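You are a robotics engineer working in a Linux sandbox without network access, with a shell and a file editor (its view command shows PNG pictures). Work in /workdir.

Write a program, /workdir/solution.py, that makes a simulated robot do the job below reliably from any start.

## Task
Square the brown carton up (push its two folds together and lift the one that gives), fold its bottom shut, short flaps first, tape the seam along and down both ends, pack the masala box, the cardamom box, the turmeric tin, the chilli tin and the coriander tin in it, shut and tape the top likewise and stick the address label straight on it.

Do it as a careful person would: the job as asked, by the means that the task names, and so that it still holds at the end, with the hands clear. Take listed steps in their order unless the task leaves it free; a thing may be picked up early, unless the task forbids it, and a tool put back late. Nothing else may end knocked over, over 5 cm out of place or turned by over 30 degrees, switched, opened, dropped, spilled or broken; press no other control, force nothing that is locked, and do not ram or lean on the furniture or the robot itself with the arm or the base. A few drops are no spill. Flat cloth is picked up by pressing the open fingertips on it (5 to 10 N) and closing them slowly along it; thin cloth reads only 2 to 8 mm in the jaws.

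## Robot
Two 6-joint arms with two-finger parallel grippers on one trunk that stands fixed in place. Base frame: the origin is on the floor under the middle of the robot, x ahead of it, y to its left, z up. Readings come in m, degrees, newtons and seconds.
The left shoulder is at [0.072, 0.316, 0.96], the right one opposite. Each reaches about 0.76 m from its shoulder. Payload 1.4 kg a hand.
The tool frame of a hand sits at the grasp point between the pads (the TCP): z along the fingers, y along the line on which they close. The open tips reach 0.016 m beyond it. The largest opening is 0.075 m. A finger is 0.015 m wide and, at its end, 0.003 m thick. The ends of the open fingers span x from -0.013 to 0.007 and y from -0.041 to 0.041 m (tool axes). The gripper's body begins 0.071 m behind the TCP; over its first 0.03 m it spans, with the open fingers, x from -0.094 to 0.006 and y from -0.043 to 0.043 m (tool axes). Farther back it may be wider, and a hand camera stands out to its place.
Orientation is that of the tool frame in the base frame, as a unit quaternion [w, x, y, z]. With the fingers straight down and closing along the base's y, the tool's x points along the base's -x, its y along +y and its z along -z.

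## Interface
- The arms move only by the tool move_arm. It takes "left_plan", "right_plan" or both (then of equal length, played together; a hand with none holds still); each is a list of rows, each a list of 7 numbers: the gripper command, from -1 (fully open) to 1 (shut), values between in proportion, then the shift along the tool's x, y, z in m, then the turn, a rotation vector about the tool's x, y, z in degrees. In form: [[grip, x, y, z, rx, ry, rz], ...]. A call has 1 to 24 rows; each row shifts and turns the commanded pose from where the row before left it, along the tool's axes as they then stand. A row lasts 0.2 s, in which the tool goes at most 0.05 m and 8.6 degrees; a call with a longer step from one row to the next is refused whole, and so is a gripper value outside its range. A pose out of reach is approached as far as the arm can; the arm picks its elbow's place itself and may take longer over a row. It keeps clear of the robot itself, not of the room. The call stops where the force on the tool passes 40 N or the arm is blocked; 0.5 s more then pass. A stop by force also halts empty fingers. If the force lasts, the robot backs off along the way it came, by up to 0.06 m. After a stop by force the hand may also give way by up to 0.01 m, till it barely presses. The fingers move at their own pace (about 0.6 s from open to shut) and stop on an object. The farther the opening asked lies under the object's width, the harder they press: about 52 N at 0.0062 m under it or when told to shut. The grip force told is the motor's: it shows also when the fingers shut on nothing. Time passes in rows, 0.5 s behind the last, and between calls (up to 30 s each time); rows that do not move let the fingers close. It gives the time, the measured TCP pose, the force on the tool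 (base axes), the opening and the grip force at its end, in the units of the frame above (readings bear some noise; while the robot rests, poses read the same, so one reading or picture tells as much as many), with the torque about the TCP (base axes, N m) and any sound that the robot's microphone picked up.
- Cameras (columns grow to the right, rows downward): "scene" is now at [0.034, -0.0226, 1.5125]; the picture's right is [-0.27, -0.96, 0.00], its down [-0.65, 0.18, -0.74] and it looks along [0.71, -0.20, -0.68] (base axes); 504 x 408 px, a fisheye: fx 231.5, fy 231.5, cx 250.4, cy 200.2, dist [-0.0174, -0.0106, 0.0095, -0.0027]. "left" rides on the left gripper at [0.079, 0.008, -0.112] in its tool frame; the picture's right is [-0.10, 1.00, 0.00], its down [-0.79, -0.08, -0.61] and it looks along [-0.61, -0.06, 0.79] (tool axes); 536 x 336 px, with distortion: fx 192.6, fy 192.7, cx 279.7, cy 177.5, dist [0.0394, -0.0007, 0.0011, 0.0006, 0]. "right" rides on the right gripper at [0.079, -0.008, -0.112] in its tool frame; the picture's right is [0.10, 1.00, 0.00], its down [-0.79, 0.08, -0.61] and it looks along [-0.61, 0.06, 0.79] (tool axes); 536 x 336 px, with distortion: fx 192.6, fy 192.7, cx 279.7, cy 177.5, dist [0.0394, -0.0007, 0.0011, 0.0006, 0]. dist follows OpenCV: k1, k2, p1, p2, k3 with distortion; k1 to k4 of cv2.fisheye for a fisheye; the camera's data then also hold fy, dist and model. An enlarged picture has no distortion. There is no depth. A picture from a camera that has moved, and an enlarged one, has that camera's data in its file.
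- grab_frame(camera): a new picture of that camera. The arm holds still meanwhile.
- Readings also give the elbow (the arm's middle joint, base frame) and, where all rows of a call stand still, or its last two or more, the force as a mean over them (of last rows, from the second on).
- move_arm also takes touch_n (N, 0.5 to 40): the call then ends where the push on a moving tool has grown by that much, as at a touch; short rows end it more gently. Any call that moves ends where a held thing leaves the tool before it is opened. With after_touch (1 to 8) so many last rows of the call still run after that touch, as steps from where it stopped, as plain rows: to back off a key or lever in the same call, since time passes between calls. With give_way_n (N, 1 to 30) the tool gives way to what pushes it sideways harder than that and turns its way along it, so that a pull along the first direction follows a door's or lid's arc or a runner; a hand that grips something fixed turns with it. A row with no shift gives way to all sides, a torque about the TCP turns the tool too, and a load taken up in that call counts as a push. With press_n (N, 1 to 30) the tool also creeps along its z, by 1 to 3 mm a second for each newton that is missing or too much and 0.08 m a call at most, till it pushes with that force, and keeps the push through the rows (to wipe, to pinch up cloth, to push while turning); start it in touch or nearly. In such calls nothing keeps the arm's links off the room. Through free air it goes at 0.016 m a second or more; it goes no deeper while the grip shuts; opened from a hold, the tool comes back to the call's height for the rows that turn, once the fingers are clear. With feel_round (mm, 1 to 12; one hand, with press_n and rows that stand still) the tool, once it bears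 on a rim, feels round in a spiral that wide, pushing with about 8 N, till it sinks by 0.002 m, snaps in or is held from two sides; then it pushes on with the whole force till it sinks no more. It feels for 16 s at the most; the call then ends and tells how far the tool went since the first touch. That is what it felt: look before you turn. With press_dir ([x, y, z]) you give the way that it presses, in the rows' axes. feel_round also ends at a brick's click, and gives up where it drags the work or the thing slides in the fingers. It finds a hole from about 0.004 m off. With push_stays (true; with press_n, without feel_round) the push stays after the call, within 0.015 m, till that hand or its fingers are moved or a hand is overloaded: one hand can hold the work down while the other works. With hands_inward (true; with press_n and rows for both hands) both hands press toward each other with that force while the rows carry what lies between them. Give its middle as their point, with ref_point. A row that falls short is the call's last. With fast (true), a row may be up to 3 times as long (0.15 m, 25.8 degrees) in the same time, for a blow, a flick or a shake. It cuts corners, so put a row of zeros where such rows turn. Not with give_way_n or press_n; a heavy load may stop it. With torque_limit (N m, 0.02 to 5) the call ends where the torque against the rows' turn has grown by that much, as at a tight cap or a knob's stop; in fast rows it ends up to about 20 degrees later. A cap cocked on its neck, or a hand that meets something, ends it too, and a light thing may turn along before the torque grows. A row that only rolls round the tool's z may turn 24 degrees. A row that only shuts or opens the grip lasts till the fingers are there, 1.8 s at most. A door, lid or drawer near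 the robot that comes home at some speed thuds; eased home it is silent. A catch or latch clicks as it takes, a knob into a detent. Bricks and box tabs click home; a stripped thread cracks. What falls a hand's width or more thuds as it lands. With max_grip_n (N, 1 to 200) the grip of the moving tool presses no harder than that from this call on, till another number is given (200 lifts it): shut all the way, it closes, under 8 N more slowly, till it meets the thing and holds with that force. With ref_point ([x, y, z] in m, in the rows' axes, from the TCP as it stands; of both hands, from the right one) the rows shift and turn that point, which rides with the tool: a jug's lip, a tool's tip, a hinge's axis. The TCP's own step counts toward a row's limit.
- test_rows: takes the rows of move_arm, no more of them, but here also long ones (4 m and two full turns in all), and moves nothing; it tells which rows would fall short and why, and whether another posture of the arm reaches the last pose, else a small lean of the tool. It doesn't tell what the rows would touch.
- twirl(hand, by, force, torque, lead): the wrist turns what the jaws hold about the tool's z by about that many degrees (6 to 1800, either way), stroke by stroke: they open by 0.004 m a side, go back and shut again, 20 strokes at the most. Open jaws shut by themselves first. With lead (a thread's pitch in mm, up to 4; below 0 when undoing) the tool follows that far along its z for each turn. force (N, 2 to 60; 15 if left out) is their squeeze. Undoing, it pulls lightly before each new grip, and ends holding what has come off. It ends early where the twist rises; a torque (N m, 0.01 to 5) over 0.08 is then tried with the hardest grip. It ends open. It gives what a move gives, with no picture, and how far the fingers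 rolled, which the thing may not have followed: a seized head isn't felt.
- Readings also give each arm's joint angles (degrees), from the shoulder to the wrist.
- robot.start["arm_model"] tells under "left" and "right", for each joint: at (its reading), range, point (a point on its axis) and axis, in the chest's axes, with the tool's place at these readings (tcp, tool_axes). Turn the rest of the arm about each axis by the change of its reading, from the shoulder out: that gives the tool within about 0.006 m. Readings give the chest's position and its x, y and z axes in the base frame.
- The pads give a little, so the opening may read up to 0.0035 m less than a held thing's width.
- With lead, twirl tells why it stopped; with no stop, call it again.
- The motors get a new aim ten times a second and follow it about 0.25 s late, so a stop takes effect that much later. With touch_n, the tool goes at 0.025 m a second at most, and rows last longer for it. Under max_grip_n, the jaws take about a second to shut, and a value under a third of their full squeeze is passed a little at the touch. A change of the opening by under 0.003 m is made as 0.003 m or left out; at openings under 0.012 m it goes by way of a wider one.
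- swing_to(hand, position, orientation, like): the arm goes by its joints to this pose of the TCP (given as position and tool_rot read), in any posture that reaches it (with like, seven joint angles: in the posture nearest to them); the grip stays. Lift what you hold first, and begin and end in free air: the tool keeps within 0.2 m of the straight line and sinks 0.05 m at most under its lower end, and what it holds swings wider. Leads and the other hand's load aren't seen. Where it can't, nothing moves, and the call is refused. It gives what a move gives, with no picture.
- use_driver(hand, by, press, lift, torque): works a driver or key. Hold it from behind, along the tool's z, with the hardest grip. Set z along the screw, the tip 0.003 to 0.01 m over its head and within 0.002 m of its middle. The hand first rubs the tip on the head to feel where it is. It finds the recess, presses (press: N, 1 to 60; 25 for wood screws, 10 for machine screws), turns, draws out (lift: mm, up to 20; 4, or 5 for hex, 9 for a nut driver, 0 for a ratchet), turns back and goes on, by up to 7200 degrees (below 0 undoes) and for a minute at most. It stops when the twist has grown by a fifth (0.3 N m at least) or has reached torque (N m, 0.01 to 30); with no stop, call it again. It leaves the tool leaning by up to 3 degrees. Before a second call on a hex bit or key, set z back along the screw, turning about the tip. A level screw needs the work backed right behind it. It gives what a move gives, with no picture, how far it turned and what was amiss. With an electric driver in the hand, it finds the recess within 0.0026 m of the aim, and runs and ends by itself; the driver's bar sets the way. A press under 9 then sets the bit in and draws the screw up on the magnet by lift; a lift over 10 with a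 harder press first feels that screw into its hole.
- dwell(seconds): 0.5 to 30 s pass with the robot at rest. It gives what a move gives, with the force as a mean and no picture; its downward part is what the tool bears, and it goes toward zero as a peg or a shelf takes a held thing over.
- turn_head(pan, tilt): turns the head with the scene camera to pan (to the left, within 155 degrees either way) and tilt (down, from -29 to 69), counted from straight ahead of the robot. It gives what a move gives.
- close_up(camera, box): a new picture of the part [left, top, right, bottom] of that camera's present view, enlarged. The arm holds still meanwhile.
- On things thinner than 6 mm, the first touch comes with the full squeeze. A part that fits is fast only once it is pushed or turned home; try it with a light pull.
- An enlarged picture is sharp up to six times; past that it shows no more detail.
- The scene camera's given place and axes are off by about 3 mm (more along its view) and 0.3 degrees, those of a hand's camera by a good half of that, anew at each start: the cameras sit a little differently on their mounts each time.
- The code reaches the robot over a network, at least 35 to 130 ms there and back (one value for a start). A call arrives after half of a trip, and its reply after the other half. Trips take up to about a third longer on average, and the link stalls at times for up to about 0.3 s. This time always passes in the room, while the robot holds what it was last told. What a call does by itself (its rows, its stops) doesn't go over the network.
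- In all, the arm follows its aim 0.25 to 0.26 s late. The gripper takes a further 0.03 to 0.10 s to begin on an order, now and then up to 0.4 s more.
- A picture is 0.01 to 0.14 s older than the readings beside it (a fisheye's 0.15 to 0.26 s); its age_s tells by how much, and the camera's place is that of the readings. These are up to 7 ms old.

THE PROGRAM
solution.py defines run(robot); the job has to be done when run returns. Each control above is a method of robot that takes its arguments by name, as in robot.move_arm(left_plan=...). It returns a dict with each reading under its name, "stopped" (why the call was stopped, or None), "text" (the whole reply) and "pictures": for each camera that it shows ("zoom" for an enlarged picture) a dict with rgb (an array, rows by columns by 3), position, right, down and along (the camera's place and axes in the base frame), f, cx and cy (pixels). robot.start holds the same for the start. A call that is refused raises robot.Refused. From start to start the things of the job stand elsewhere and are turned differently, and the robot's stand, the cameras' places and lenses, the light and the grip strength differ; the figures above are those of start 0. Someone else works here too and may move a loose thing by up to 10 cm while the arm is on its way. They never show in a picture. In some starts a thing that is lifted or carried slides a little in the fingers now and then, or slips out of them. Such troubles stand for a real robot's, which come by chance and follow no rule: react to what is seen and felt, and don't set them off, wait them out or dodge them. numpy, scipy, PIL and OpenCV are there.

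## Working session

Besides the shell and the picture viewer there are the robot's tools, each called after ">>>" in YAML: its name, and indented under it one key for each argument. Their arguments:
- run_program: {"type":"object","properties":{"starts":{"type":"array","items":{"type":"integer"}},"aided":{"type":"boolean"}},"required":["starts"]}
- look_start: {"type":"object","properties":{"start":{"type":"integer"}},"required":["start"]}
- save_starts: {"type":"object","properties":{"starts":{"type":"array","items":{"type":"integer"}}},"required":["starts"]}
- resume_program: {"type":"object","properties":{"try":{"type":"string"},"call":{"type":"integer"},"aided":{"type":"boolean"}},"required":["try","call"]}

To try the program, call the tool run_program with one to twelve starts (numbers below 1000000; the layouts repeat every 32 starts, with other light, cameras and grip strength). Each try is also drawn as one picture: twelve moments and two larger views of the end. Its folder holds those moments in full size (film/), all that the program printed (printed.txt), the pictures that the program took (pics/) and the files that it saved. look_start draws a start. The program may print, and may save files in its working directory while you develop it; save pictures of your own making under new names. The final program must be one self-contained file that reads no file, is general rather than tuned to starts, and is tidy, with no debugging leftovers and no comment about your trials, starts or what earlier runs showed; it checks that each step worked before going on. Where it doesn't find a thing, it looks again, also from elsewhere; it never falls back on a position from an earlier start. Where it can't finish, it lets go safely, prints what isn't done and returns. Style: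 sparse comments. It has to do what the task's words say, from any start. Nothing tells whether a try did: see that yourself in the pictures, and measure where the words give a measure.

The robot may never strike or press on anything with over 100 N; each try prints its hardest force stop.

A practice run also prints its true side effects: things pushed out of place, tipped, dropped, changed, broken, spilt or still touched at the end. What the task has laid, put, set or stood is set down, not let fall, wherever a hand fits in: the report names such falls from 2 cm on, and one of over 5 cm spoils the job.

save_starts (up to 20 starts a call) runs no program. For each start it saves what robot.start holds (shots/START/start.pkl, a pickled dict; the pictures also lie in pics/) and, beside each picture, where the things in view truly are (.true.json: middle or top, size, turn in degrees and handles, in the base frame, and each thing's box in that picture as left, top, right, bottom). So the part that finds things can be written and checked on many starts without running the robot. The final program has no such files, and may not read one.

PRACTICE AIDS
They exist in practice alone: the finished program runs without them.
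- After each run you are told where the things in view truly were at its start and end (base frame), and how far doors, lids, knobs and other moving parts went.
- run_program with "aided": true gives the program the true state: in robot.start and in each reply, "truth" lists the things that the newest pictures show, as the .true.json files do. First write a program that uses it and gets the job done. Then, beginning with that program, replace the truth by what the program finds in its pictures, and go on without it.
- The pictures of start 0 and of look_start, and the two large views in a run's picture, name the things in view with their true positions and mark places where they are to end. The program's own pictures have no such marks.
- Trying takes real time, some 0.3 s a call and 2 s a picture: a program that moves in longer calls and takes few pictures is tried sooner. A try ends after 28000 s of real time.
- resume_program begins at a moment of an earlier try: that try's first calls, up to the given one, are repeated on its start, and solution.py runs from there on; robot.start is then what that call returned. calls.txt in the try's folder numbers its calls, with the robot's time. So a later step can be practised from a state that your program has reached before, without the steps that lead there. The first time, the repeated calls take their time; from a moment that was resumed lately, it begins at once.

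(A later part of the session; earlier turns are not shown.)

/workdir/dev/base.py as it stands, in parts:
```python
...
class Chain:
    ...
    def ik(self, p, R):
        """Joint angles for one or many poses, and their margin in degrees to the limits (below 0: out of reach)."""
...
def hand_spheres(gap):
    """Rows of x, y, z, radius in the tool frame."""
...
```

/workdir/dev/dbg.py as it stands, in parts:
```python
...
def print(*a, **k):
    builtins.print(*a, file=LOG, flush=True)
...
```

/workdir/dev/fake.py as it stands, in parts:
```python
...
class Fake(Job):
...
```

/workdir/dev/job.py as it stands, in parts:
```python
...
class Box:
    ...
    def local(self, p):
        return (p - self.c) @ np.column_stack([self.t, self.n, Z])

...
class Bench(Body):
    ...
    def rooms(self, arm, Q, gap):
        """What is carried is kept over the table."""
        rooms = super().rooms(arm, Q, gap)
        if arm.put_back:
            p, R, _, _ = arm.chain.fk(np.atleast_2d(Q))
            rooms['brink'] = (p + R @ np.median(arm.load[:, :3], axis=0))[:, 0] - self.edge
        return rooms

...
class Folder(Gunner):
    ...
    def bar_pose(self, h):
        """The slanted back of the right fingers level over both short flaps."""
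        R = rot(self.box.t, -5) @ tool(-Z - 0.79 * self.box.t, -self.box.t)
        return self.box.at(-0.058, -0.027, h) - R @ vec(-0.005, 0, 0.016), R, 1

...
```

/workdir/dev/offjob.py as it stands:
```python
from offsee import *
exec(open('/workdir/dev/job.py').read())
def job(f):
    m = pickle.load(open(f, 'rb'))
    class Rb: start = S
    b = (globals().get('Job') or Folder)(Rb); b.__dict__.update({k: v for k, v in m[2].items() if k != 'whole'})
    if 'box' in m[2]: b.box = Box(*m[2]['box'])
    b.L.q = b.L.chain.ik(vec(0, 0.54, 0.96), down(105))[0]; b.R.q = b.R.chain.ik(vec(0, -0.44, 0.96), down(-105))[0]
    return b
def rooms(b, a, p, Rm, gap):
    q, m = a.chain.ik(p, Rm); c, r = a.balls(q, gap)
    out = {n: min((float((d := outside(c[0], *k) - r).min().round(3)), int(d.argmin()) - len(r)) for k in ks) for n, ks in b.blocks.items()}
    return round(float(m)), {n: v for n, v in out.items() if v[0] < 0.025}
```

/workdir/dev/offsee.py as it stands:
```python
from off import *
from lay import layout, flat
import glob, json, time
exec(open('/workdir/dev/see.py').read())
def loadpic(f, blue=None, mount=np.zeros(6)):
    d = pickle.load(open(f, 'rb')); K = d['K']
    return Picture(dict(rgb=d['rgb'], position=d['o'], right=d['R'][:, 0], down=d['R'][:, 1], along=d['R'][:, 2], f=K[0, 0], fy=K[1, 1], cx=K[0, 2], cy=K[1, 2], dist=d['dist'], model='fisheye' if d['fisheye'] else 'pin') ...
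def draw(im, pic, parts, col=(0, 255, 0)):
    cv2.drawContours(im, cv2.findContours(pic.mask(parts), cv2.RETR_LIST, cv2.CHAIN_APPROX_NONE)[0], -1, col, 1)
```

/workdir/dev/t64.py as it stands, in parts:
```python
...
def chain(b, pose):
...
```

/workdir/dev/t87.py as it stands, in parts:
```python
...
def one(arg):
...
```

```bash
cd /workdir/dev; sed -n 780,1100p job.py
```

```text
WIDE_LOOKS = (((0.45, 0.04), 90), ((0.45, 0.04), 125))


def flap_hold(yaw, pitch):
    """The right hand on a flap that leads off toward yaw, pitched down."""
    F = yawed(yaw) @ rot(Y, pitch)
    z = F @ yawed(35) @ X
    return tool(z, np.cross(z, F[:, 2]))


class Folder(Gunner):
    """Stands the carton up, folds its flaps and turns it over."""

    def see_box(self, rim, flaps, near=None, span=45):
        near = vec(*self.box.c[:2], self.box.yaw) if near is None else np.array(near)
        for _ in range(2):
            pose = self.search('the carton', ((near[:2] + (0.04, 0), 75), (near[:2], 115)),
                               lambda pic: find_box(pic.ignore(self.whole, self.drawings), near, rim, flaps, span))
            if np.linalg.norm(pose[:2] - near[:2]) < 0.07:
                break
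            near[:2] = pose[:2]
        self.note_box(pose, rim)

    def restore(self, flaps):
        """Finds the carton after an upset and, if it has been shoved, brings it back."""
        self.see_box(self.box.c[2], flaps, (*self.box.c[:2], BENCH[2]), 90)
        if abs(self.flaps[2:]).max() < 12:
            self.true_tube(flaps, 2)
        else:
            self.into_reach()

    def on_box(self, step, *args):
        self.persist(step, *args, review=lambda: self.restore(self.flaps))

    def box_at(self, pose, within, degrees):
        return np.linalg.norm(self.box.c[:2] - pose[:2]) < within and abs(wrap(self.box.yaw - pose[2], 180)) < degrees

    def note_box(self, pose, rim):
        self.box, self.shear, self.flaps = Box(*pose[:3], rim), pose[3], pose[4:]
        self.blocks['carton'] = self.box.block(FLAP * sincos(min(abs(self.flaps)))[1], 0.01 - 2 * FLAP * sincos(np.clip(min(self.flaps), -42, 0))[0])
        err(self, 'box', pose)  #D

    def stands(self):
        """Tells whether the tube stands; if not, it notes where it lies."""
        def find(pic):
            score = carton_score(pic.ignore(self.whole, self.drawings)) * pic.free
            standing, lying = find_box(pic, vec(*BENCH), UPSIDE_RIM, (0, 0, 0, 0), 90), find_tube(pic, self.tube)
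            worth = [-np.inf if standing is None else pic.total(score, box_shape(standing, UPSIDE_RIM)),
                     -np.inf if lying is None else pic.total(score, tube_shape(lying))]
            print('stands', np.round(worth), standing if worth[0] > worth[1] else lying)  #D
            return None if max(worth) < 0 else (worth[0] > worth[1], standing, lying)

        stands, standing, lying = self.search('the carton', WIDE_LOOKS, find)
        if stands:
            self.note_box(standing, UPSIDE_RIM)
        else:
            self.see_tube(lying)
        return stands

    def take_flap(self, edge, yaw, pitch):
        R, hold, lying = self.R, flap_hold(yaw, pitch), pitch < 60
        g = edge + 0.014 * (yawed(yaw) @ X if lying else -Z)
        self.travel({R: (g - (0.055 if lying else 0.08) * hold[:, 2], hold, opening(0.05))})
        self.settle(R, within=0.003)
        self.go(R, g + 0.008 * lying * Z, step=0.012)
        self.move({R: [(g + h * lying * pitch / 22 * Z, hold, grip) for h, grip in ((0.013, 0.4), (0.019, 0.9), (0.021, 1))]}, max_grip_n=200, rest=2)
        st(self, 'flap', R), tr(self, 'now', 'brown carton'), print('pitch', pitch)  #D
        if not 0.0008 < R.gap < 0.008:
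            raise Upset('the flap was missed')
        return g

    def stand_up(self, edge, yaw, end):
        """Takes the lying carton by the edge of its upper flap and raises it till it hangs over end."""
        def room(pitch):
            hold = flap_hold(yaw, pitch)
            return self.room(self.R, self.R.chain.ik(edge + 0.008 * Z - 0.03 * hold[:, 2], hold)[0], 0.05, ignore=('carton',))[0]

        low = next((a for a in range(22, 40, 3) if room(a) > 0.014), 40)
        g = self.take_flap(edge, yaw, low)
        top = max(g[2] + 0.07, end[2] + 0.04)
        steps = ((0.1, g[2] + 0.013 + low / 1000, low + 2), (0.35, (g[2] + 2 * top) / 3, max(low + 2, 32)), (0.6, top, 48), (0.85, top, 68), (1, end[2] + 0.012, 88))
        self.move({self.R: [(lifted(g + (end - g) * s, z), flap_hold(yaw + (-25 - yaw) * s, pitch)) for s, z, pitch in steps]}, step=0.016, turn=5)
        st(self, 'hung', self.R), tr(self, 'now', 'brown carton')  #D

    def set_down(self, edge, yaw):
        """Sets the hanging carton down with the held flap's edge there, facing yaw."""
        R, hold = self.R, flap_hold(yaw, 88)
        self.go(R, edge + 0.012 * Z, hold, step=0.016, turn=6)
        self.settle(R, within=0.004)
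        self.go(R, edge - 0.016 * Z, step=0.008, touch_n=22, strict=False)
        st(self, 'set', R), tr(self, 'now', 'brown carton')  #D
        self.go(R, grip=opening(0.04))
        self.blocks['carton'] = Box(*BENCH, edge[2]).block(0, 0.01)
        self.go(R, R.cp - 0.075 * hold[:, 2])
        self.rest()

    def raise_tube(self):
        s, c = sincos(self.tube[3])
        edge = vec(*self.tube[:2], TABLE + 0.002) + yawed(self.tube[2]) @ vec(-HEIGHT / 2 - FLAP, 0.085 - WIDTH * c, WIDTH * s)
        goal = Box(*BENCH, UPSIDE_RIM)
        self.stand_up(edge, self.tube[2], vec(0.44, 0.01, UPSIDE_RIM + FLAP))
        self.set_down(goal.at(-0.01, -WIDTH / 2, FLAP), heading(-goal.n))

    def stand_tube(self):
        self.see_tube(self.tube)
        for _ in range(4):
            if self.tube[3] < 65:
                self.square()
            self.attempt(self.raise_tube)
            if self.stands():
                return
        raise Failed('the carton could not be stood up')

    def fetch_box(self):
        """Carries the standing carton back to its place by one of its flaps."""
        def flaps(box, shear):
            across = yawed(-shear) @ box.n
            return [(box.at(h=FLAP) + s * half, heading(s * out)) for s in (1, -1)
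                    for half, out in ((across * WIDTH / 2, box.n), (box.t * LENGTH / 2, np.cross(Z, across)))]

        def lean(edge, yaw):
            Q = self.R.leant(edge, flap_hold(yaw, 88), 1)
            return np.linalg.norm(turn_between(Q, flap_hold(yaw, 88))) + 90 * (self.R.margin(edge, Q) < 0)

        now, goal = flaps(self.box, self.shear), flaps(Box(*BENCH, self.box.c[2]), self.shear)
        ways = [(a, b) for i, a in enumerate(now) for b in goal[i % 2::2] if i % 2 == 0 or max(self.flaps[:2]) < 12]
        start, end = min(ways, key=lambda w: lean(*w[0]) + lean(*w[1]) + abs(wrap(w[0][1] - w[1][1])) / 30)
        print('fetch', mm(start[0]), round(start[1]), round(end[1]), round(lean(*start)), round(lean(*end)))  #D
        if lean(*start) + lean(*end) > 35:
            raise Failed('the carton is out of reach')
        grip = self.take_flap(*start, 88)
        self.move({self.R: [(grip + 0.026 * Z,), ((grip + end[0]) / 2 + 0.019 * Z, flap_hold(start[1] + wrap(end[1] - start[1]) / 2, 88))]}, step=0.016, turn=6)
        self.set_down(*end)

    def shear_back(self):
        """Holds both long flaps, carries the tube to its place and bends it a little past square."""
        L, R = self.L, self.R
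        rim, past = self.box.c[2], np.clip(0.9 * self.shear + 9 * np.sign(self.shear), -35, 35) * (abs(self.shear) > 2.5)
        now, goal = vec(*self.box.c[:2], self.box.yaw, self.shear), vec(*BENCH, -past)

        def holds(pose, back=0.0, gap=0.0):
            box = Box(*pose[:3], rim + FLAP - 0.016)
            half = (WIDTH / 2 + 0.001) * yawed(-pose[3]) @ box.n
            hands = {L: (box.c + half, tool(-Z - 0.6 * box.t - 0.1 * box.n, box.t)), R: (box.c - half, flap_hold(box.yaw - 270, 95))}
            return {a: (p - back * Q[:, 2], Q, opening(gap)) for a, (p, Q) in hands.items()}

        self.travel(holds(now, 0.072, 0.052))
        self.settle(L, R, within=0.003)
        self.play(holds(now, 0, 0.052), step=0.014)
        self.play(holds(now), max_grip_n=200)
        st(self, 'both'), tr(self, 'now', 'brown carton')  #D
        if not all(0.0008 < a.gap < 0.008 for a in (L, R)):
            raise Upset('a flap was missed')
        self.play(*(holds(now + (goal - now) * s) for s in (0.25, 0.5, 0.75, 1)), step=0.012, turn=4, rest=3)
        st(self, 'bent'), tr(self, 'now', 'brown carton')  #D
        self.play(holds((*BENCH, 0)), step=0.012, rest=1)
        self.play(holds((*BENCH, 0), 0, 0.035))
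        self.blocks['carton'] = Box(*BENCH, rim).block(FLAP, 0.01)
        self.play(holds((*BENCH, 0), 0.072, 0.035))

    def true_tube(self, flaps, slack=1):
        """A little shear may stay: the short flaps take it out as they go in."""
        for k in range(6):
            if abs(self.shear) < 3.5 * slack + 3 * k and self.box_at(BENCH, 0.02 * slack, 6 * slack):
                return
            self.attempt(self.shear_back if self.box_at(BENCH, 0.07, 28) else self.fetch_box)
            self.see_box(self.box.c[2], flaps, BENCH, 90)
        if abs(self.shear) > 20 or not self.box_at(BENCH, 0.04 * slack, 12 * slack):
            raise Failed('the carton does not stay square and in its place')

    def crease(self, k):
        """Pinches a flap and tips it in. A mere push would shear the empty tube flat or slide it away."""
        box, side, arm = self.box, (-1) ** k, self.R if k < 2 else self.L
        wall = Box(*box.at(side * LENGTH / 2)[:2], box.yaw - self.shear, UPSIDE_RIM)

        def hold(angle, back=0.0, gap=0.0):
            s, c = sincos(angle)
            along = c * Z - s * side * (wall.t if k < 2 else box.n)
            if k < 2:
                p, Q = wall.at(0, 0.005) + 0.062 * along, tool(np.interp(angle, (0, 55), (0.95, 0.7)) * wall.n - along, -wall.n)
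            else:
                p, Q = box.at(0.088, side * WIDTH / 2) + 0.058 * along, tool(-box.t - 0.33 * along, -along)
            return p - 0.004 * Z - back * Q[:, 2], Q, opening(gap)

        self.travel({arm: hold(self.flaps[k], 0.09, 0.052)})
        self.settle(arm, within=0.003)
        self.go(arm, *hold(self.flaps[k], 0, 0.052), step=0.014)
        self.go(arm, grip=1, max_grip_n=200)
        if not 0.0008 < arm.gap < 0.008:
            raise Upset('a flap was missed')
        self.move({arm: [hold(a) for a in np.linspace(self.flaps[k], 57, 5)[1:]]}, turn=5, rest=1)
        st(self, 'crease', arm), tr(self, 'now', 'brown carton')  #D
        self.move({arm: [hold(42), hold(30)]}, turn=5)
        tr(self, 'now', 'brown carton')  #D
        self.go(arm, *hold(28, 0, 0.035))
        tr(self, 'now', 'brown carton')  #D
        self.go(arm, *hold(25, 0.09, 0.035))
        tr(self, 'now', 'brown carton')  #D

    def creased(self, k, flaps, tries):
        self.flaps[k] = 0
        for _ in range(tries):
            self.attempt(self.crease, k)
            self.see_box(UPSIDE_RIM, flaps)
            if self.flaps[k] > 12:
                return True
            self.restore(flaps)

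    def crease_flaps(self):
        self.true_tube((0, 0, 0, 0), 3)
        if not (self.creased(0, (20, 0, 0, 0), 3) and self.creased(1, (20, 20, 0, 0), 3)):
            raise Failed('the short flaps do not fold')
        self.true_tube((20, 20, 0, 0))

    def flap_pose(self, arm, short, angle, face=1, force=0.0):
        """The shut fingertips on the flap of that arm's side, from outside (face 1) or from inside."""
        t, n = self.box.t, self.box.n
        inward = -arm.side * (t if short else n)
        aside = np.interp(angle, (0, 45), (0, 0.035)) * (arm.side > 0 and self.box.c[2] == RIM)
        hinge = self.box.c - (inward * LENGTH / 2 + 0.012 * n if short else inward * WIDTH / 2 + aside * t)
        if short and arm.side > 0:
            R = tool(-Z + np.interp(angle, (30, 120), (0.7, 0.45)) * inward, t)
        elif short:
            R = tool(-Z + np.interp(angle, (-30, 0, 120), (0.95, 0.75, 0.45)) * n, -n)
        else:
            R = tool(-Z + (0.8 * inward - 0.7 * t if arm.side > 0 else 0.6 * inward - 0.1 * t), t)
        s, c = sincos(angle)
        along, normal = s * inward + c * Z, face * (s * Z - c * inward)
        tip = hinge + 0.054 * along + 0.006 * normal
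        if face * angle < 0:
            tip = hinge + FLAP * along - 0.02 * Z - 0.006 * face * inward
        return fingertip(arm, tip, arm.leant(tip - 0.016 * R[:, 2], R, 2), -force * normal)

    def bar_pose(self, h):
        """The slanted back of the right fingers level over both short flaps."""
        R = rot(self.box.t, -5) @ tool(-Z - 0.79 * self.box.t, -self.box.t)
        return self.box.at(-0.058, -0.027, h) - R @ vec(-0.005, 0, 0.016), R, 1

    def reach_flaps(self, arms, short, angle, face=1):
        goal = {a: self.flap_pose(a, short, angle, face) for a in arms}
        over = {a: lifted(p, self.box.c[2] + 0.125) for a, (p, R, _) in goal.items()}
        self.travel({a: (over[a], a.leant(over[a], goal[a][1]), 1) for a in arms})
        self.settle(*arms, within=0.006)
        self.move({a: [goal[a]] for a in arms}, step=0.02)
        st(self, 'reached', *arms)  #D
        self.settle(*arms, within=0.005)

    def sweep(self, arms, short, start, end, face=1, force=0.0):
        angles = np.linspace(start, end, 2 + int(abs(end - start) / 15))[1:]
        self.move({a: [self.flap_pose(a, short, k, face, force) for k in angles] for a in arms}, step=0.016, rest=int(force > 0))

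    def rise(self, *arms):
        self.move({a: [(p := lifted(a.cp, self.box.c[2] + 0.125), a.leant(p, a.cR))] for a in arms})

    def fold_short(self):
        arms, start = (self.L, self.R), np.clip(min(self.flaps[:2]) - 22, -65, 3)
        self.reach_flaps(arms, True, start)
        self.sweep(arms, True, start, 125, force=2)
        tr(self, 'now', 'brown carton'), print('short', [self.box.local(a.tip).round(3) for a in arms])  #D
        self.sweep(arms, True, 125, 50)
        self.rise(*arms)
        tr(self, 'now', 'brown carton')  #D

    def press_home(self, *arms):
        """A finger that has missed its flap meets nothing at the rim."""
        self.sweep(arms, False, 75, 93, force=10)
        st(self, 'shut'), tr(self, 'now', 'brown carton')  #D
        if not all(a.p[2] - a.cp[2] > 0.007 for a in arms):
            self.sweep(arms, False, 93, 35)
            self.rise(*arms)
            raise Upset('a long flap has not gone home')

    def press_long(self):
        """Presses both long flaps home and lets them spring back."""
        arms = (self.L, self.R)
        self.press_home(*arms)
        self.sweep(arms, False, 93, 35)
        self.rise(*arms)
        self.blocks['carton'] = self.box.block(0.055, 0.01)
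        self.rest()
        self.see_box(self.box.c[2], (90, 90, 50, 50))

    def nip(self, end):
        """Squeezes a short flap flat against the inside of its wall, so that it springs back level."""
        R, Q = self.R, tool(-Z + 0.35 * self.box.n, -self.box.n)

        def straddle(h, gap=0.075, off=0.026):
            p = self.box.at(end * (LENGTH / 2 + 0.002 + off - gap / 2), -0.005, h) - 0.016 * Q[:, 2]
            return p, R.leant(p, Q, 3), opening(gap)

        self.travel({R: straddle(0.11)})
        self.go(R, *straddle(0.055))
        self.settle(R, within=0.003)
        for way in ((-0.014,), (-0.028, 0.066, 0.013), (-0.042, 0.06, 0.002)):
            self.go(R, *straddle(*way), step=0.012)
            st(self, 'astride', R)  #D
            if np.linalg.norm((R.p - R.cp) * (1, 1, 2)) > 0.03:
                self.go(R, *straddle(0.11), step=0.012)
                raise Upset('the fingers have caught on the rim')
        self.move({R: [straddle(-0.042, gap, 0) for gap in (0.045, 0.03, 0.018, 0.012)]}, max_grip_n=200, rest=2, strict=False)
        self.go(R, grip=opening(0.005), rest=2, strict=False)
        doubled = R.gap > 0.0062
        st(self, 'nip', R), print('squeeze', R.squeeze), tr(self, 'now', 'brown carton')  #D
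        self.move({R: [straddle(-0.04, 0.03, 0), straddle(-0.03, 0.05, 0.004), straddle(0.01), straddle(0.11)]}, step=0.02)
        tr(self, 'now', 'brown carton')  #D
        if not doubled:
            raise Upset('a short flap was missed')

    def fold_long(self):
        arms, start = (self.L, self.R), min(*self.flaps[2:], 30) - 22
        self.reach_flaps(arms, False, start)
        self.sweep(arms, False, start, 75, force=3)
        tr(self, 'now', 'brown carton'), print('long', [self.box.local(a.tip).round(3) for a in arms])  #D
        self.press_long()

    def tuck_short(self, flaps, mend):
        """Folds the short flaps in. If a finger misses, the other one shoves the carton."""
        for _ in range(4):
            before = vec(*self.box.c[:2], self.box.yaw)
            self.attempt(self.fold_short)
            self.see_box(self.box.c[2], flaps)
```

```bash
cd /workdir/dev; sed -n 1100,1318p job.py
```

```text
            self.see_box(self.box.c[2], flaps)
            if self.box_at(before, 0.02, 10) and self.flaps[0] > -8 and self.flaps[1] > 20:
                return
            print('AGAIN moved')  #D
            mend()
        raise Failed('the short flaps do not fold')

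    def shut_short(self):
        """The short flaps have to lie level, or they jam the long ones."""
        self.tuck_short((50, 50, 0, 0), lambda: self.true_tube((50, 50, 0, 0), 1.5))
        for end in (-1, 1):
            self.on_box(self.nip, end)
            self.on_box(self.rest)
            self.see_box(UPSIDE_RIM, (90, 90, 0, 0))
        self.true_tube((90, 90, 0, 0), 1.4)

    def shut_bottom(self):
        if not self.creased(2, (90, 90, 0, 0), 2):
            self.shut_short()
            self.creased(2, (90, 90, 0, 0), 2)
        if self.flaps[2] < 12 or not self.creased(3, (90, 90, 25, 0), 4):
            raise Failed('the long flaps do not fold')
        self.on_box(self.fold_long)

    def into_reach(self):
        self.place_box((*BENCH[:2], 148), 0.06, 8)

    def shut_top(self):
        self.into_reach()
        self.tuck_short((15, 15, *self.flaps[2:]), self.into_reach)
        self.flaps[:2] = 65
        self.on_box(self.fold_long_over)

    def raise_long(self, end):
        """Pushes the spread long flaps upright, both at once: one alone would slide the carton away."""
        arms, start = (self.L, self.R), np.clip(min(self.flaps[2:]) - 20, -65, end)
        self.reach_flaps(arms, False, start)
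        self.sweep(arms, False, start, 10, force=3)
        st(self, 'raised'), tr(self, 'now', 'brown carton')  #D
        self.sweep(arms, False, 10, end)
        self.rise(self.R)

    def fold_long_over(self):
        """The goods stop the short flaps, so the right hand holds them down while the far flap goes over them."""
        if -20 < self.flaps[2] <= 30:
            self.spread_long()
            self.rest()
            self.see_box(RIM, (65, 65, -38, -38))
        self.into_reach()
        if self.flaps[2] > 30:
            return self.fold_long()
        L, R, box = self.L, self.R, self.box
        start = -18
        self.raise_long(start)
        self.travel({R: self.bar_pose(0.1)})
        self.move({R: [self.bar_pose(0.05)]})
        self.settle(R)
        self.move({R: [self.bar_pose(-0.004)]}, step=0.012, rest=1)
        tr(self, 'now', 'brown carton')  #D
        self.sweep((L,), False, start, 54, force=3)
        st(self, 'long'), tr(self, 'now', 'brown carton')  #D
        self.move({R: [self.bar_pose(0.055)]}, step=0.025)
        self.move({R: [self.bar_pose(0.085), self.bar_pose(0.12)], L: [self.flap_pose(L, False, a, 1, 3) for a in (62, 75)]}, step=0.02)
        self.press_home(L)
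        self.blocks['carton'] = box.block(0.07, 0.01)
        self.reach_flaps((R,), False, start)
        self.sweep((R,), False, start, 75, force=3)
        self.press_long()

    def pinch_way(self, arm, tips, inward):
        """The best way to hold the shut fingers while their tip goes along these points on a wall."""
        ways = np.array([tool(-Z + k * inward + j * np.cross(Z, inward), yawed(a) @ X) for k in (0.5, 0.9) for j in (0, -0.7, 0.7) for a in range(0, 360, 30)])
        q, margin = zip(*(arm.chain.ik(tip - 0.016 * ways[:, :, 2], ways) for tip in tips))
        room = np.minimum(self.room(arm, q[0], 0), self.room(arm, q[-1], 0, ignore=('carton',)))
        return ways[np.argmax(np.minimum(np.min(margin, axis=0), 20) + 1000 * np.minimum(room, 0.012))]

    def steer_box(self, goal, on_the_spot):
        """Slides the closed carton toward the goal between two fingertips. To turn it on the spot, they push near opposite corners."""
        now, rim = vec(*self.box.c[:2], self.box.yaw), self.box.c[2]
        by = vec(*(goal[:2] - now[:2]) * (not on_the_spot), np.clip(wrap(goal[2] - now[2], 180), -65, 65))
        across = 90 if on_the_spot else 90 * round((80 - now[2] - by[2] / 2) / 90)
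        across += 180 * (sincos(now[2] + by[2] / 2 + across + 30)[0] < 0)
        half, lever, squeeze = (WIDTH if across % 180 else LENGTH) / 2, 0.075 * np.sign(by[2]) * on_the_spot, 0.6 if on_the_spot else 8

        def out(arm, s):
            return arm.side * yawed(now[2] + s * by[2] + across) @ X

        def tip(arm, s, off=0.0):
            return lifted(now + s * by, rim - 0.03) + (half + 0.003 + off) * out(arm, s) + lever * np.cross(Z, out(arm, s))

        hands = {a: self.pinch_way(a, [tip(a, 0, 0.02), tip(a, 0.5), tip(a, 1, 0.03)], -out(a, 0.5)) for a in (self.L, self.R)}

        def pinch(s, off=0.0, force=0.0):
            return {a: fingertip(a, tip(a, s, off), R, -force * out(a, s)) for a, R in hands.items()}

        self.travel(pinch(0, 0.035))
        self.settle(self.L, self.R, within=0.004)
        self.play(pinch(0, 0, squeeze), step=0.012)
        st(self, 'pinch'), tr(self, 'brown carton')  #D
        self.play(*(pinch(s, 0, squeeze) for s in np.linspace(0, 1, 6)[1:]), step=0.012, rest=1)
        st(self, 'steered'), tr(self, 'brown carton')  #D
        self.play(pinch(1, 0.035), step=0.018)
        self.note_box(vec(*(now + by), 0, *self.flaps), rim)

    def place_box(self, goal, within, degrees, suits=lambda: True):
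        for _ in range(6):
            if self.box_at(goal, within, degrees) and suits():
                return
            flaps = self.flaps
            self.attempt(self.steer_box, np.array(goal), self.box_at(goal, min(within, 0.03), 90) and suits())
            self.see_box(self.box.c[2], flaps, (*self.box.c[:2], goal[2]), 90)
        if not self.box_at(goal, 1.6 * within, 1.6 * degrees):
            raise Failed('the carton could not be slid into its place')

    def make_room(self):
        """Slides the carton away from the fallen gun."""
        if self.box is not None and self.box.c[1] < 0.07:
            self.place_box((0.41, 0.125, self.box.yaw), 0.03, 20)
            return True

    def clamp(self, centre, yaw, roll, force=0.0, off=0.0):
        """The open left fingertips and the shut right ones on the long walls, rolled with the carton."""
        n = yawed(yaw - 90) @ X
        left, right = (centre + s * (WIDTH / 2 + 0.0015 + off) * n for s in (1, -1))
        Rl, Rr = tool(rot(n, roll - 82) @ -Z - n, -n), tool(rot(n, roll - 58) @ -Z + n, n) @ rot(Z, -90)
        return {self.L: (*self.L.loaded(left - Rl @ (0.005, 0, 0.016), Rl, (-force * n, left)), opening(0.066)),
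                self.R: (*self.R.loaded(right - Rr @ (0, 0, 0.017), Rr, (force * n, right)), 1)}

    def roll_over(self):
        """Takes the carton between the hands and lays it on its far end, the open side toward the robot."""
        self.place_box((BENCH[0] + 0.01, BENCH[1], 154), 0.03, 13)
        box, yaw = self.box, 168
        ahead, n = -yawed(yaw) @ X, yawed(yaw - 90) @ X
        middle, foot = box.at(h=-0.002 - HEIGHT / 2), vec(max(0.325, self.edge + 0.025), 0.035, TABLE)

        def rolled(angle):
            return foot + rot(n, angle) @ ((FLAP + HEIGHT / 2) * Z - (LENGTH / 2 + 0.002) * ahead)

        self.travel(self.clamp(middle, box.yaw, 0, 0, 0.04))
        self.play(self.clamp(middle, box.yaw, 0, 0, 0.02), step=0.02)
        self.settle(self.L, self.R)
        self.play(*(self.clamp(middle, box.yaw, 0, *k) for k in ((1, -0.003), (CLAMP_FORCE, 0))), step=0.006, turn=2, rest=1)
        st(self, 'clamp'), tr(self, 'brown carton'), print('slack', (self.L.tip - self.R.tip) @ box.n - WIDTH)  #D
        for s, h in ((0, 0.048), (0.25, 0.07), (0.5, 0.083), (0.75, 0.083), (1, 0.06)):
            aloft = lifted(middle + (rolled(70) - middle) * s, middle[2] + h), box.yaw + (yaw - box.yaw) * s, 70 * s
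            self.play(self.clamp(*aloft, CLAMP_FORCE), step=0.012, turn=4)
            print('   tips', [mm(Box(*aloft[0][:2], aloft[1], aloft[0][2]).local(a.tip)) for a in (self.L, self.R)]), tr(self, 'brown carton')  #D
            if np.linalg.norm(self.L.tip - self.R.tip) < WIDTH - 0.018:
                self.play(self.clamp(*aloft, 0, 0.05), step=0.012)
                raise Upset('the carton has slipped from between the hands')
        self.play(*(self.clamp(rolled(a), yaw, a, CLAMP_FORCE) for a in (70, 80, 90)), step=0.012, turn=4)
        self.play(*(self.clamp(rolled(90), yaw, 85, 0, off) for off in (0.025, 0.045)), step=0.012)
        self.note_upended(vec(*(foot + (FLAP + HEIGHT) / 2 * ahead)[:2], yaw - 180))
        print('lying', self.lying)  #D
        st(self, 'rolled'), tr(self, 'now', 'brown carton')  #D

    def note_upended(self, pose):
        self.lying, self.blocks['carton'] = pose, [slab(pose, (FLAP + HEIGHT, WIDTH + 0.005, LENGTH + 0.005))]

    def stand_upright(self):
        goal = Box(*BENCH, RIM)
        edge = lifted(self.lying, TABLE + LENGTH + 0.002) - yawed(self.lying[2]) @ X * (FLAP + HEIGHT) / 2
        self.stand_up(edge, self.lying[2], goal.at(-LENGTH / 2, 0, FLAP + 0.02))
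        self.set_down(goal.at(-LENGTH / 2, 0, FLAP), heading(-goal.t))

    def posture(self, pic):
        """The outline is much the same in all three postures; the top is taped, plain or open."""
        pic.ignore(self.whole, self.drawings)
        shut, lying = find_box(pic, vec(*BENCH), UPSIDE_RIM, (90, 90, 90, 90), 90), find_upended(pic, vec(self.edge + 0.14, 0.02, -12))
        if shut is not None and np.median(tape_along(pic, shut, UPSIDE_RIM)) > 0.12:
            self.note_box(shut, UPSIDE_RIM)
            return 'upside down'
        if lying is not None and evenly_lit(pic, placed([CORNERS * (0.15, 0.12, 0)], lying, TABLE + LENGTH)):
            self.note_upended(lying)
            return 'on end'
        if (upright := find_box(pic, vec(*BENCH), RIM, (0, 0, 0, 0), 90)) is not None:
            self.note_box(upright, RIM)
            return 'upright'

    def turn_over(self):
        posture = 'upside down'
        for _ in range(8):
            self.attempt(self.stand_upright if posture == 'on end' else self.roll_over)
            posture = self.search('the carton', WIDE_LOOKS, self.posture)
            print('POSTURE', posture)  #D
            if posture == 'upright':
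                return
        raise Failed('the carton could not be turned over')

    def bend_out(self, arms, short, start):
        """Bending a flap far also softens its crease."""
        self.sweep(arms, short, start, -77, -1, 1)
        self.settle(*arms, within=0.008)
        st(self, 'spread'), tr(self, 'now', 'brown carton')  #D
        for a in arms:
            a.untrim()
        self.sweep(arms, short, -77, -10, -1)

    def spread_long(self):
        arms = (self.L, self.R)
        self.reach_flaps(arms, False, 22, -1)
        self.bend_out(arms, False, 22)
        self.rise(*arms)
        self.blocks['carton'] = self.box.block(0.07, 0.11)

    def spread_short(self):
        """The right flap gives way first. Its finger then holds the carton by the wall while the left flap is bent on."""
        L, R = arms = self.L, self.R
        self.reach_flaps(arms, True, 22, -1)
        self.sweep(arms, True, 22, -88, -1, 1)
        st(self, 'spread'), tr(self, 'now', 'brown carton')  #D
        self.sweep(arms, True, -88, 0, -1)
        tr(self, 'now', 'brown carton')  #D
        self.move({R: [(R.cp + s * self.box.t + h * Z,) for s, h in ((0.07, 0), (0.07, -0.07), (0, -0.07))]}, step=0.016)
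        self.bend_out((L,), True, 0)
        self.rise(*arms)

    def spread_flaps(self):
        self.true_tube((0, 0, 0, 0))
```

```bash
cd /workdir/dev; cat > t88.py <<'EOF'
from t87 import *
old=Fake.best_pose
def bp(self,p,R,cost,gap,ignore,clear=0.012):
    k=old(self,p,R,cost,gap,ignore,clear)
    if k is None:
        L=self.L; (q,m),(a,ma)=L.chain.ik(p,R),L.chain.ik(p+0.055*Z,R); ok=np.minimum(m,ma)>4
        print(ignore,len(p),ok.sum(),p.min(0),p.max(0),R[0][:,2], {n:g.round(3) for n,g in self.goods.items()})
        if ok.any(): print({n:v.max().round(3) for n,v in self.rooms(L,q[ok],gap).items() if v.min()<0})
    return k
Fake.best_pose=bp
print(one((2,0)))
EOF
python3 t88.py; cd ..; ./lg2 137 122 '== pack' 60 '^slot\|^hover\|^ grip\|^held\|^ put\|reached\|^roll' | sed '/== shut_top/q'; ./lg2 137 133 '== pack' 60 | sed '/== shut_top/q'
```

```text
('cardamom box',) 90 0 [0.661 0.381 0.768] [0.661 0.381 0.768] [ 0.101  0.327 -0.94 ] {'cardamom box': array([ 0.661,  0.381, 72.875]), 'turmeric tin': array([0.618, 0.586, 0.   ]), 'chilli tin': array([0.51 , 0.556, 0.   ]), 'coriander tin': array([0.326, 0.615, 0.   ])}
('cardamom box',) 200 0 [0.476 0.33  0.768] [0.551 0.435 0.768] [-0.436  0.108 -0.894] {'cardamom box': array([ 0.661,  0.381, 72.875]), 'turmeric tin': array([0.618, 0.586, 0.   ]), 'chilli tin': array([0.51 , 0.556, 0.   ]), 'coriander tin': array([0.326, 0.615, 0.   ])}
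(2, 0, 'mas0 >371,525 cor0 >326,615 | mas20 FAILED there is no free place for the cardamom box')
== pack @638 t=1375 cpu=168
 T: bc 494,84/-31 btf=-40 ltf=114 rtf=118
short [([ 0.055, -0.015, -0.023]), ([-0.068, -0.008, -0.025])]
 T: bc 494,84/-31 btf=-40 ftf=-39 ltf=58 rtf=61
seen box 455,17 149,0,15,46,-44,-40 err 1,-2 0.0 90
 raised l t1428 498,91,902 e 9,10,-9 F 7,8,2 
 raised r t1428 414,-54,911 e -8,-10,-6 F -7,-10,3 
 T: bc 494,85/-32 ltf=58 rtf=61
 T: bc 494,85/-32 btf=-14 ftf=-14 ltf=88 rtf=84
 long l t1447 497,42,890 e 1,1,3 F 1,5,6 
 long r t1447 485,-38,862 e 0,-4,8 F 0,-1,3 
 T: bc 503,58/-40 btf=-14 ftf=36 ltf=88 rtf=85
 shut l t1452 488,47,836 e -1,1,1 F -5,1,1 
 shut r t1452 487,-34,980 e 2,0,2 F 3,4,0 
 T: bc 490,28/-46 btf=-14 ftf=4 ltf=87 rtf=61
UPSET fold_long_over () a long flap has not gone home
seen box 435,-28 134,0,65,65,4,-15 err 0,-2 -0.3 90
 pinch l t1486 486,43,822 e 21,16,-11 F 2,12,1 
 pinch r t1486 377,-90,832 e -19,-9,-16 F -12,-13,6 
 T: bc 493,27/-47
 steered l t1488 481,90,822 e 24,11,-12 F 11,6,-1 
 steered r t1488 391,-59,831 e -13,-13,-17 F -10,-9,3 
 T: bc 491,73/-38
seen box 435,15 148,0,65,65,4,-15 err -6,2 3.0 90
seen box 442,12 144,0,65,65,4,-15 err 1,-1 -0.5 90
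 spread l t1522 516,123,870 e 1,-5,0 F -5,-4,5 
 spread r t1522 361,-101,870 e 1,-2,-2 F 2,3,2 
 T: bc 485,76/-35 btf=-76 ftf=-72 ltf=58 rtf=61
seen box 443,13 145,0,65,65,-36,-38 err 2,-1 0.2 90
 raised l t1552 491,84,910 e 11,10,-1 F 6,10,6 
 raised r t1552 398,-56,909 e -7,-11,-9 F -7,-10,2 
 T: bc 493,74/-38 ltf=58 rtf=61
 T: bc 493,73/-38 btf=-16 ftf=-14 ltf=86 rtf=83
 long l t1572 492,32,895 e 8,-1,7 F -2,5,2 
 long r t1572 470,-43,864 e 1,-2,9 F -1,-1,4 
 T: bc 498,19/-54 btf=-16 ftf=11 ltf=87 rtf=83
 shut l t1576 481,36,843 e 2,-3,7 F -1,0,2 
 shut r t1576 472,-43,981 e 3,-3,3 F 0,0,-2 
 T: bc 483,5/-55 btf=-16 ftf=-4 ltf=58 rtf=61
UPSET fold_long_over () a long flap has not gone home
seen box 419,-41 125,0,65,65,-6,-15 err -1,-2 -0.3 90
 pinch l t1610 480,21,822 e 25,12,-11 F 3,11,0 
 pinch r t1610 355,-90,829 e -32,-16,-23 F -15,-12,6 
 T: bc 484,6/-55
 steered l t1613 483,91,822 e 24,11,-14 F 11,6,1 
 steered r t1613 395,-54,829 e -19,-21,-22 F -10,-12,0 
 T: bc 491,76/-37
seen box 435,15 148,0,65,65,-6,-15 err -7,-1 3.0 90
seen box 443,14 145,0,65,65,-6,-14 err 1,-3 0.4 90
 spread l t1645 514,131,867 e 0,0,-3 F 4,-4,5 
 spread r t1645 367,-96,873 e 4,2,0 F 3,3,4 
 T: bc 486,79/-35 btf=-72 ftf=-76 ltf=58 rtf=61
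seen box 443,13 146,0,65,65,-45,-31 err 1,-4 0.8 90
 raised l t1674 490,85,904 e 10,10,-7 F 5,7,2 
 raised r t1674 396,-53,912 e -10,-8,-5 F -5,-7,2 
 T: bc 487,79/-35 ltf=58 rtf=61
 T: bc 487,79/-35 btf=-15 ftf=-14 ltf=93 rtf=88
 long l t1694 483,36,890 e -2,2,3 F -1,5,4 
 long r t1694 471,-43,859 e 1,-3,4 F -1,-1,5 
 T: bc 487,78/-35 btf=-15 ftf=54 ltf=93 rtf=88
== pack @511 t=1052 cpu=86
 T: bc 480,85/-30 btf=-41 ltf=114 rtf=116
short [([ 0.057, -0.008, -0.022]), ([-0.065, -0.01 , -0.024])]
 T: bc 480,85/-30 btf=-41 ftf=-41 ltf=59 rtf=60
seen box 442,15 151,0,14,55,-50,-40 err 1,-3 0.6 90
 raised l t1103 483,92,906 e 9,12,-5 F 3,9,2 
 raised r t1103 402,-56,908 e -8,-10,-9 F -6,-9,2 
 T: bc 480,84/-30 ltf=59 rtf=60
 T: bc 480,84/-30 btf=-15 ftf=-14 ltf=87 rtf=83
 long l t1122 487,42,889 e 6,2,2 F 1,1,2 
 long r t1122 475,-36,865 e 1,-1,10 F -1,0,3 
 T: bc 489,29/-46 btf=-15 ftf=6 ltf=87 rtf=84
 shut l t1126 481,38,855 e 7,-8,20 F 3,5,17 
 shut r t1126 476,-35,981 e 2,0,3 F 0,0,-2 
 T: bc 482,20/-47 btf=-15 ftf=-7 ltf=59 rtf=60
 shut l t1142 482,38,854 e 7,-8,20 F 2,3,16 
 shut r t1142 414,-26,842 e 7,7,4 F 0,0,3 
 T: bc 482,20/-47 btf=-15 ftf=-7 ltf=59 rtf=63
UPSET fold_long_over () a long flap has not gone home
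seen box 426,-33 133,0,65,65,-9,-15 err 0,-1 0.0 90
 pinch l t1173 482,34,824 e 27,14,-7 F 12,11,1 
 pinch r t1173 369,-91,831 e -18,-6,-17 F -15,-13,7 
 T: bc 488,20/-49
 steered l t1175 480,93,821 e 26,14,-13 F 10,8,-3 
 steered r t1175 391,-55,831 e -13,-9,-18 F -13,-13,7 
 T: bc 490,75/-38
seen box 435,15 148,0,65,65,-9,-15 err -7,2 5.0 90
seen box 441,12 142,0,65,65,-10,90 err -1,-1 -0.5 90
 spread l t1207 518,125,866 e 0,0,-3 F -2,-3,4 
 spread r t1207 356,-97,871 e 1,-1,-2 F -1,2,3 
 T: bc 488,74/-37 btf=-76 ftf=-83 ltf=59 rtf=60
seen box 444,14 144,0,65,65,-39,-38 err 2,1 0.5 90
 raised l t1236 493,86,902 e 10,12,-9 F 1,7,1 
 raised r t1236 395,-51,911 e -10,-8,-7 F -7,-9,2 
 T: bc 491,76/-39 ltf=59 rtf=60
 T: bc 491,76/-39 btf=-18 ftf=-15 ltf=92 rtf=88
 long l t1254 482,40,887 e -5,7,0 F 3,4,4 
 long r t1254 470,-42,859 e 1,-2,4 F 0,-1,5 
 T: bc 492,74/-39 btf=-18 ftf=57 ltf=93 rtf=88
 shut l t1258 479,26,856 e -2,-12,21 F -2,3,16 
 shut r t1258 471,-39,977 e 2,1,-2 F -1,-1,-2 
 T: bc 494,66/-41 btf=-18 ftf=90 ltf=90 rtf=90
 shut l t1275 479,26,856 e -2,-12,20 F -5,4,16 
 shut r t1275 423,-15,855 e 21,18,19 F 2,2,8 
 T: bc 494,66/-41 btf=90 ftf=90 ltf=90 rtf=90
seen box 446,6 139,0,90,90,56,42 err 2,-2 0.3 90
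== shut_top @607 t=1290 cpu=100
```

```bash
cd /workdir; for r in 133 137; do for d in runs/${r}_*; do s=${d##*start}; ./lg2 $r $s '== pack' 200 | sed '/== shut_top/q' | grep -B2 -A1 '^ long r' | grep -v '^--' | sed 's/T: bc [0-9,-]*//; s/ long l t[0-9]* [0-9,-]*/ L/; s/ long r t[0-9]*/ R/' | paste - - - - | sed "s/^/$s /"; done; done; cd dev; cat > t89.py <<'EOF'
from offjob import *
b=job(glob.glob('/workdir/runs/137_start133/mark_511*')[0])
p,R,_=b.bar_pose(-0.004); h=hand_spheres(0); c=b.box.local(p+h[:,:3]@R.T)
for k in np.argsort(c[:,2]-h[:,3])[:26]: print(c[k].round(3),round(c[k,2]-h[k,3],3),end=' ')
EOF
python3 t89.py
```

```text
113  /-28 btf=-10 ftf=-11 ltf=90 rtf=86	 L e -5,0,-4 F -1,6,8 	 R 470,1,862 e 2,-4,8 F -1,-1,4 	 /-34 btf=-10 ftf=53 ltf=91 rtf=86
115  /-30 btf=-11 ftf=-15 ltf=92 rtf=90	 L e -1,2,3 F -1,4,7 	 R 471,-29,858 e -1,-4,4 F -2,-2,4 	 /-31 btf=-11 ftf=51 ltf=92 rtf=90
116  /-39 btf=-12 ftf=-13 ltf=92 rtf=86	 L e 0,1,1 F -4,6,5 gap 0.3	 R 455,-54,863 e 0,-4,9 F -2,-3,3 	 /-42 btf=-12 ftf=50 ltf=92 rtf=86
117  /-31 btf=-11 ftf=-14 ltf=92 rtf=87	 L e -6,2,3 F 0,3,5 	 R 464,-41,860 e 2,-2,6 F -4,-2,5 	 /-33 btf=-11 ftf=52 ltf=93 rtf=87
118  /-34 btf=-10 ftf=-11 ltf=87 rtf=85	 L e -1,1,6 F -3,6,6 	 R 471,-46,863 e 2,-4,9 F -1,-1,3 	 /-38 btf=-10 ftf=42 ltf=88 rtf=85
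119  /-32 btf=-12 ftf=-11 ltf=88 rtf=84	 L e 13,7,1 F 2,5,3 	 R 465,-24,864 e 1,-1,10 F 0,-1,4 	 /-42 btf=-12 ftf=18 ltf=88 rtf=84
119  /-34 btf=-11 ftf=3 ltf=88 rtf=84	 L e -1,2,9 F 2,4,8 	 R 471,-37,864 e 0,-2,9 F -1,-1,4 	 /-40 btf=-11 ftf=42 ltf=88 rtf=84
120  /-36 btf=-15 ftf=-15 ltf=90 rtf=86	 L e -5,2,5 F -1,4,5 	 R 453,-41,863 e 0,-5,8 F 0,-1,5 	 /-38 btf=-15 ftf=51 ltf=90 rtf=86
121  /-32 btf=-19 ftf=-13 ltf=90 rtf=86	 L e -1,1,4 F 0,5,6 	 R 459,-48,861 e 0,-5,7 F 0,-2,4 	 /-35 btf=-19 ftf=51 ltf=91 rtf=86
122  /-32 btf=-14 ftf=-14 ltf=88 rtf=84	 L e 1,1,3 F 1,5,6 	 R 485,-38,862 e 0,-4,8 F 0,-1,3 	 /-40 btf=-14 ftf=36 ltf=88 rtf=85
122  /-38 btf=-16 ftf=-14 ltf=86 rtf=83	 L e 8,-1,7 F -2,5,2 	 R 470,-43,864 e 1,-2,9 F -1,-1,4 	 /-54 btf=-16 ftf=11 ltf=87 rtf=83
122  /-35 btf=-15 ftf=-14 ltf=93 rtf=88	 L e -2,2,3 F -1,5,4 	 R 471,-43,859 e 1,-3,4 F -1,-1,5 	 /-35 btf=-15 ftf=54 ltf=93 rtf=88
123  /-29 btf=-15 ftf=-14 ltf=91 rtf=87	 L e -3,2,3 F 0,4,5 	 R 477,-54,860 e -1,-4,5 F -1,0,5 	 /-29 btf=-15 ftf=53 ltf=92 rtf=87
125  /-32 btf=-14 ftf=-14 ltf=90 rtf=85	 L e -2,2,3 F -3,6,7 	 R 488,-38,862 e 2,-2,7 F 0,0,5 	 /-37 btf=-14 ftf=48 ltf=91 rtf=85
127  /-32 btf=-15 ftf=-14 ltf=95 rtf=91	 L e -7,4,2 F -2,5,5 	 R 470,-54,859 e 2,-2,5 F -2,-2,5 	 /-35 btf=-15 ftf=54 ltf=95 rtf=90
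128  /-26 btf=-14 ftf=-12 ltf=92 rtf=89	 L e -4,0,-2 F -6,6,4 	 R 469,-37,857 e 1,-2,2 F -3,-4,4 	 /-29 btf=-14 ftf=56 ltf=93 rtf=89
129  /-32 btf=-14 ftf=-13 ltf=87 rtf=84	 L e -4,0,5 F -1,4,6 gap 0.5	 R 466,-31,861 e -1,-3,7 F -1,-1,3 	 /-37 btf=-14 ftf=44 ltf=88 rtf=85
131  /-32 btf=-15 ftf=-13 ltf=90 rtf=87	 L e -8,2,5 F -1,5,6 gap 0.9	 R 477,-36,861 e 0,-3,6 F -1,0,4 	 /-34 btf=-15 ftf=50 ltf=90 rtf=88
132  /-34 btf=-14 ftf=-13 ltf=89 rtf=85	 L e -2,1,4 F -1,5,5 	 R 471,-44,863 e 1,-5,9 F -1,-1,5 	 /-36 btf=-14 ftf=51 ltf=89 rtf=85
133  /-30 btf=-15 ftf=-14 ltf=87 rtf=83	 L e 6,2,2 F 1,1,2 	 R 475,-36,865 e 1,-1,10 F -1,0,3 	 /-46 btf=-15 ftf=6 ltf=87 rtf=84
133  /-39 btf=-18 ftf=-15 ltf=92 rtf=88	 L e -5,7,0 F 3,4,4 	 R 470,-42,859 e 1,-2,4 F 0,-1,5 	 /-39 btf=-18 ftf=57 ltf=93 rtf=88
[ 0.045 -0.041  0.004] -0.009 [ 0.02  -0.037  0.002] -0.007 [ 0.045 -0.015  0.006] -0.007 [-0.003 -0.034  0.   ] -0.006 [ 0.02  -0.018  0.004] -0.006 [-0.024 -0.032 -0.001] -0.005 [-0.003 -0.021  0.001] -0.005 [-0.042 -0.03  -0.002] -0.005 [-0.024 -0.023  0.   ] -0.004 [-0.042 -0.024 -0.001] -0.004 [-0.055 -0.029 -0.002] -0.004 [-0.055 -0.026 -0.002] -0.004 [ 0.037 -0.041  0.01 ] -0.003 [ 0.037 -0.015  0.013] -0.0 [ 0.011 -0.038  0.009] -0.0 [-0.012 -0.035  0.007] 0.001 [-0.032 -0.032  0.006] 0.001 [-0.049 -0.031  0.004] 0.001 [ 0.011 -0.019  0.011] 0.001 [-0.049 -0.025  0.005] 0.002 [-0.012 -0.022  0.008] 0.002 [-0.032 -0.023  0.006] 0.002 [-0.064 -0.029  0.004] 0.003 [-0.064 -0.026  0.004] 0.003 [ 0.029 -0.042  0.017] 0.004 [ 0.029 -0.016  0.019] 0.006 
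```

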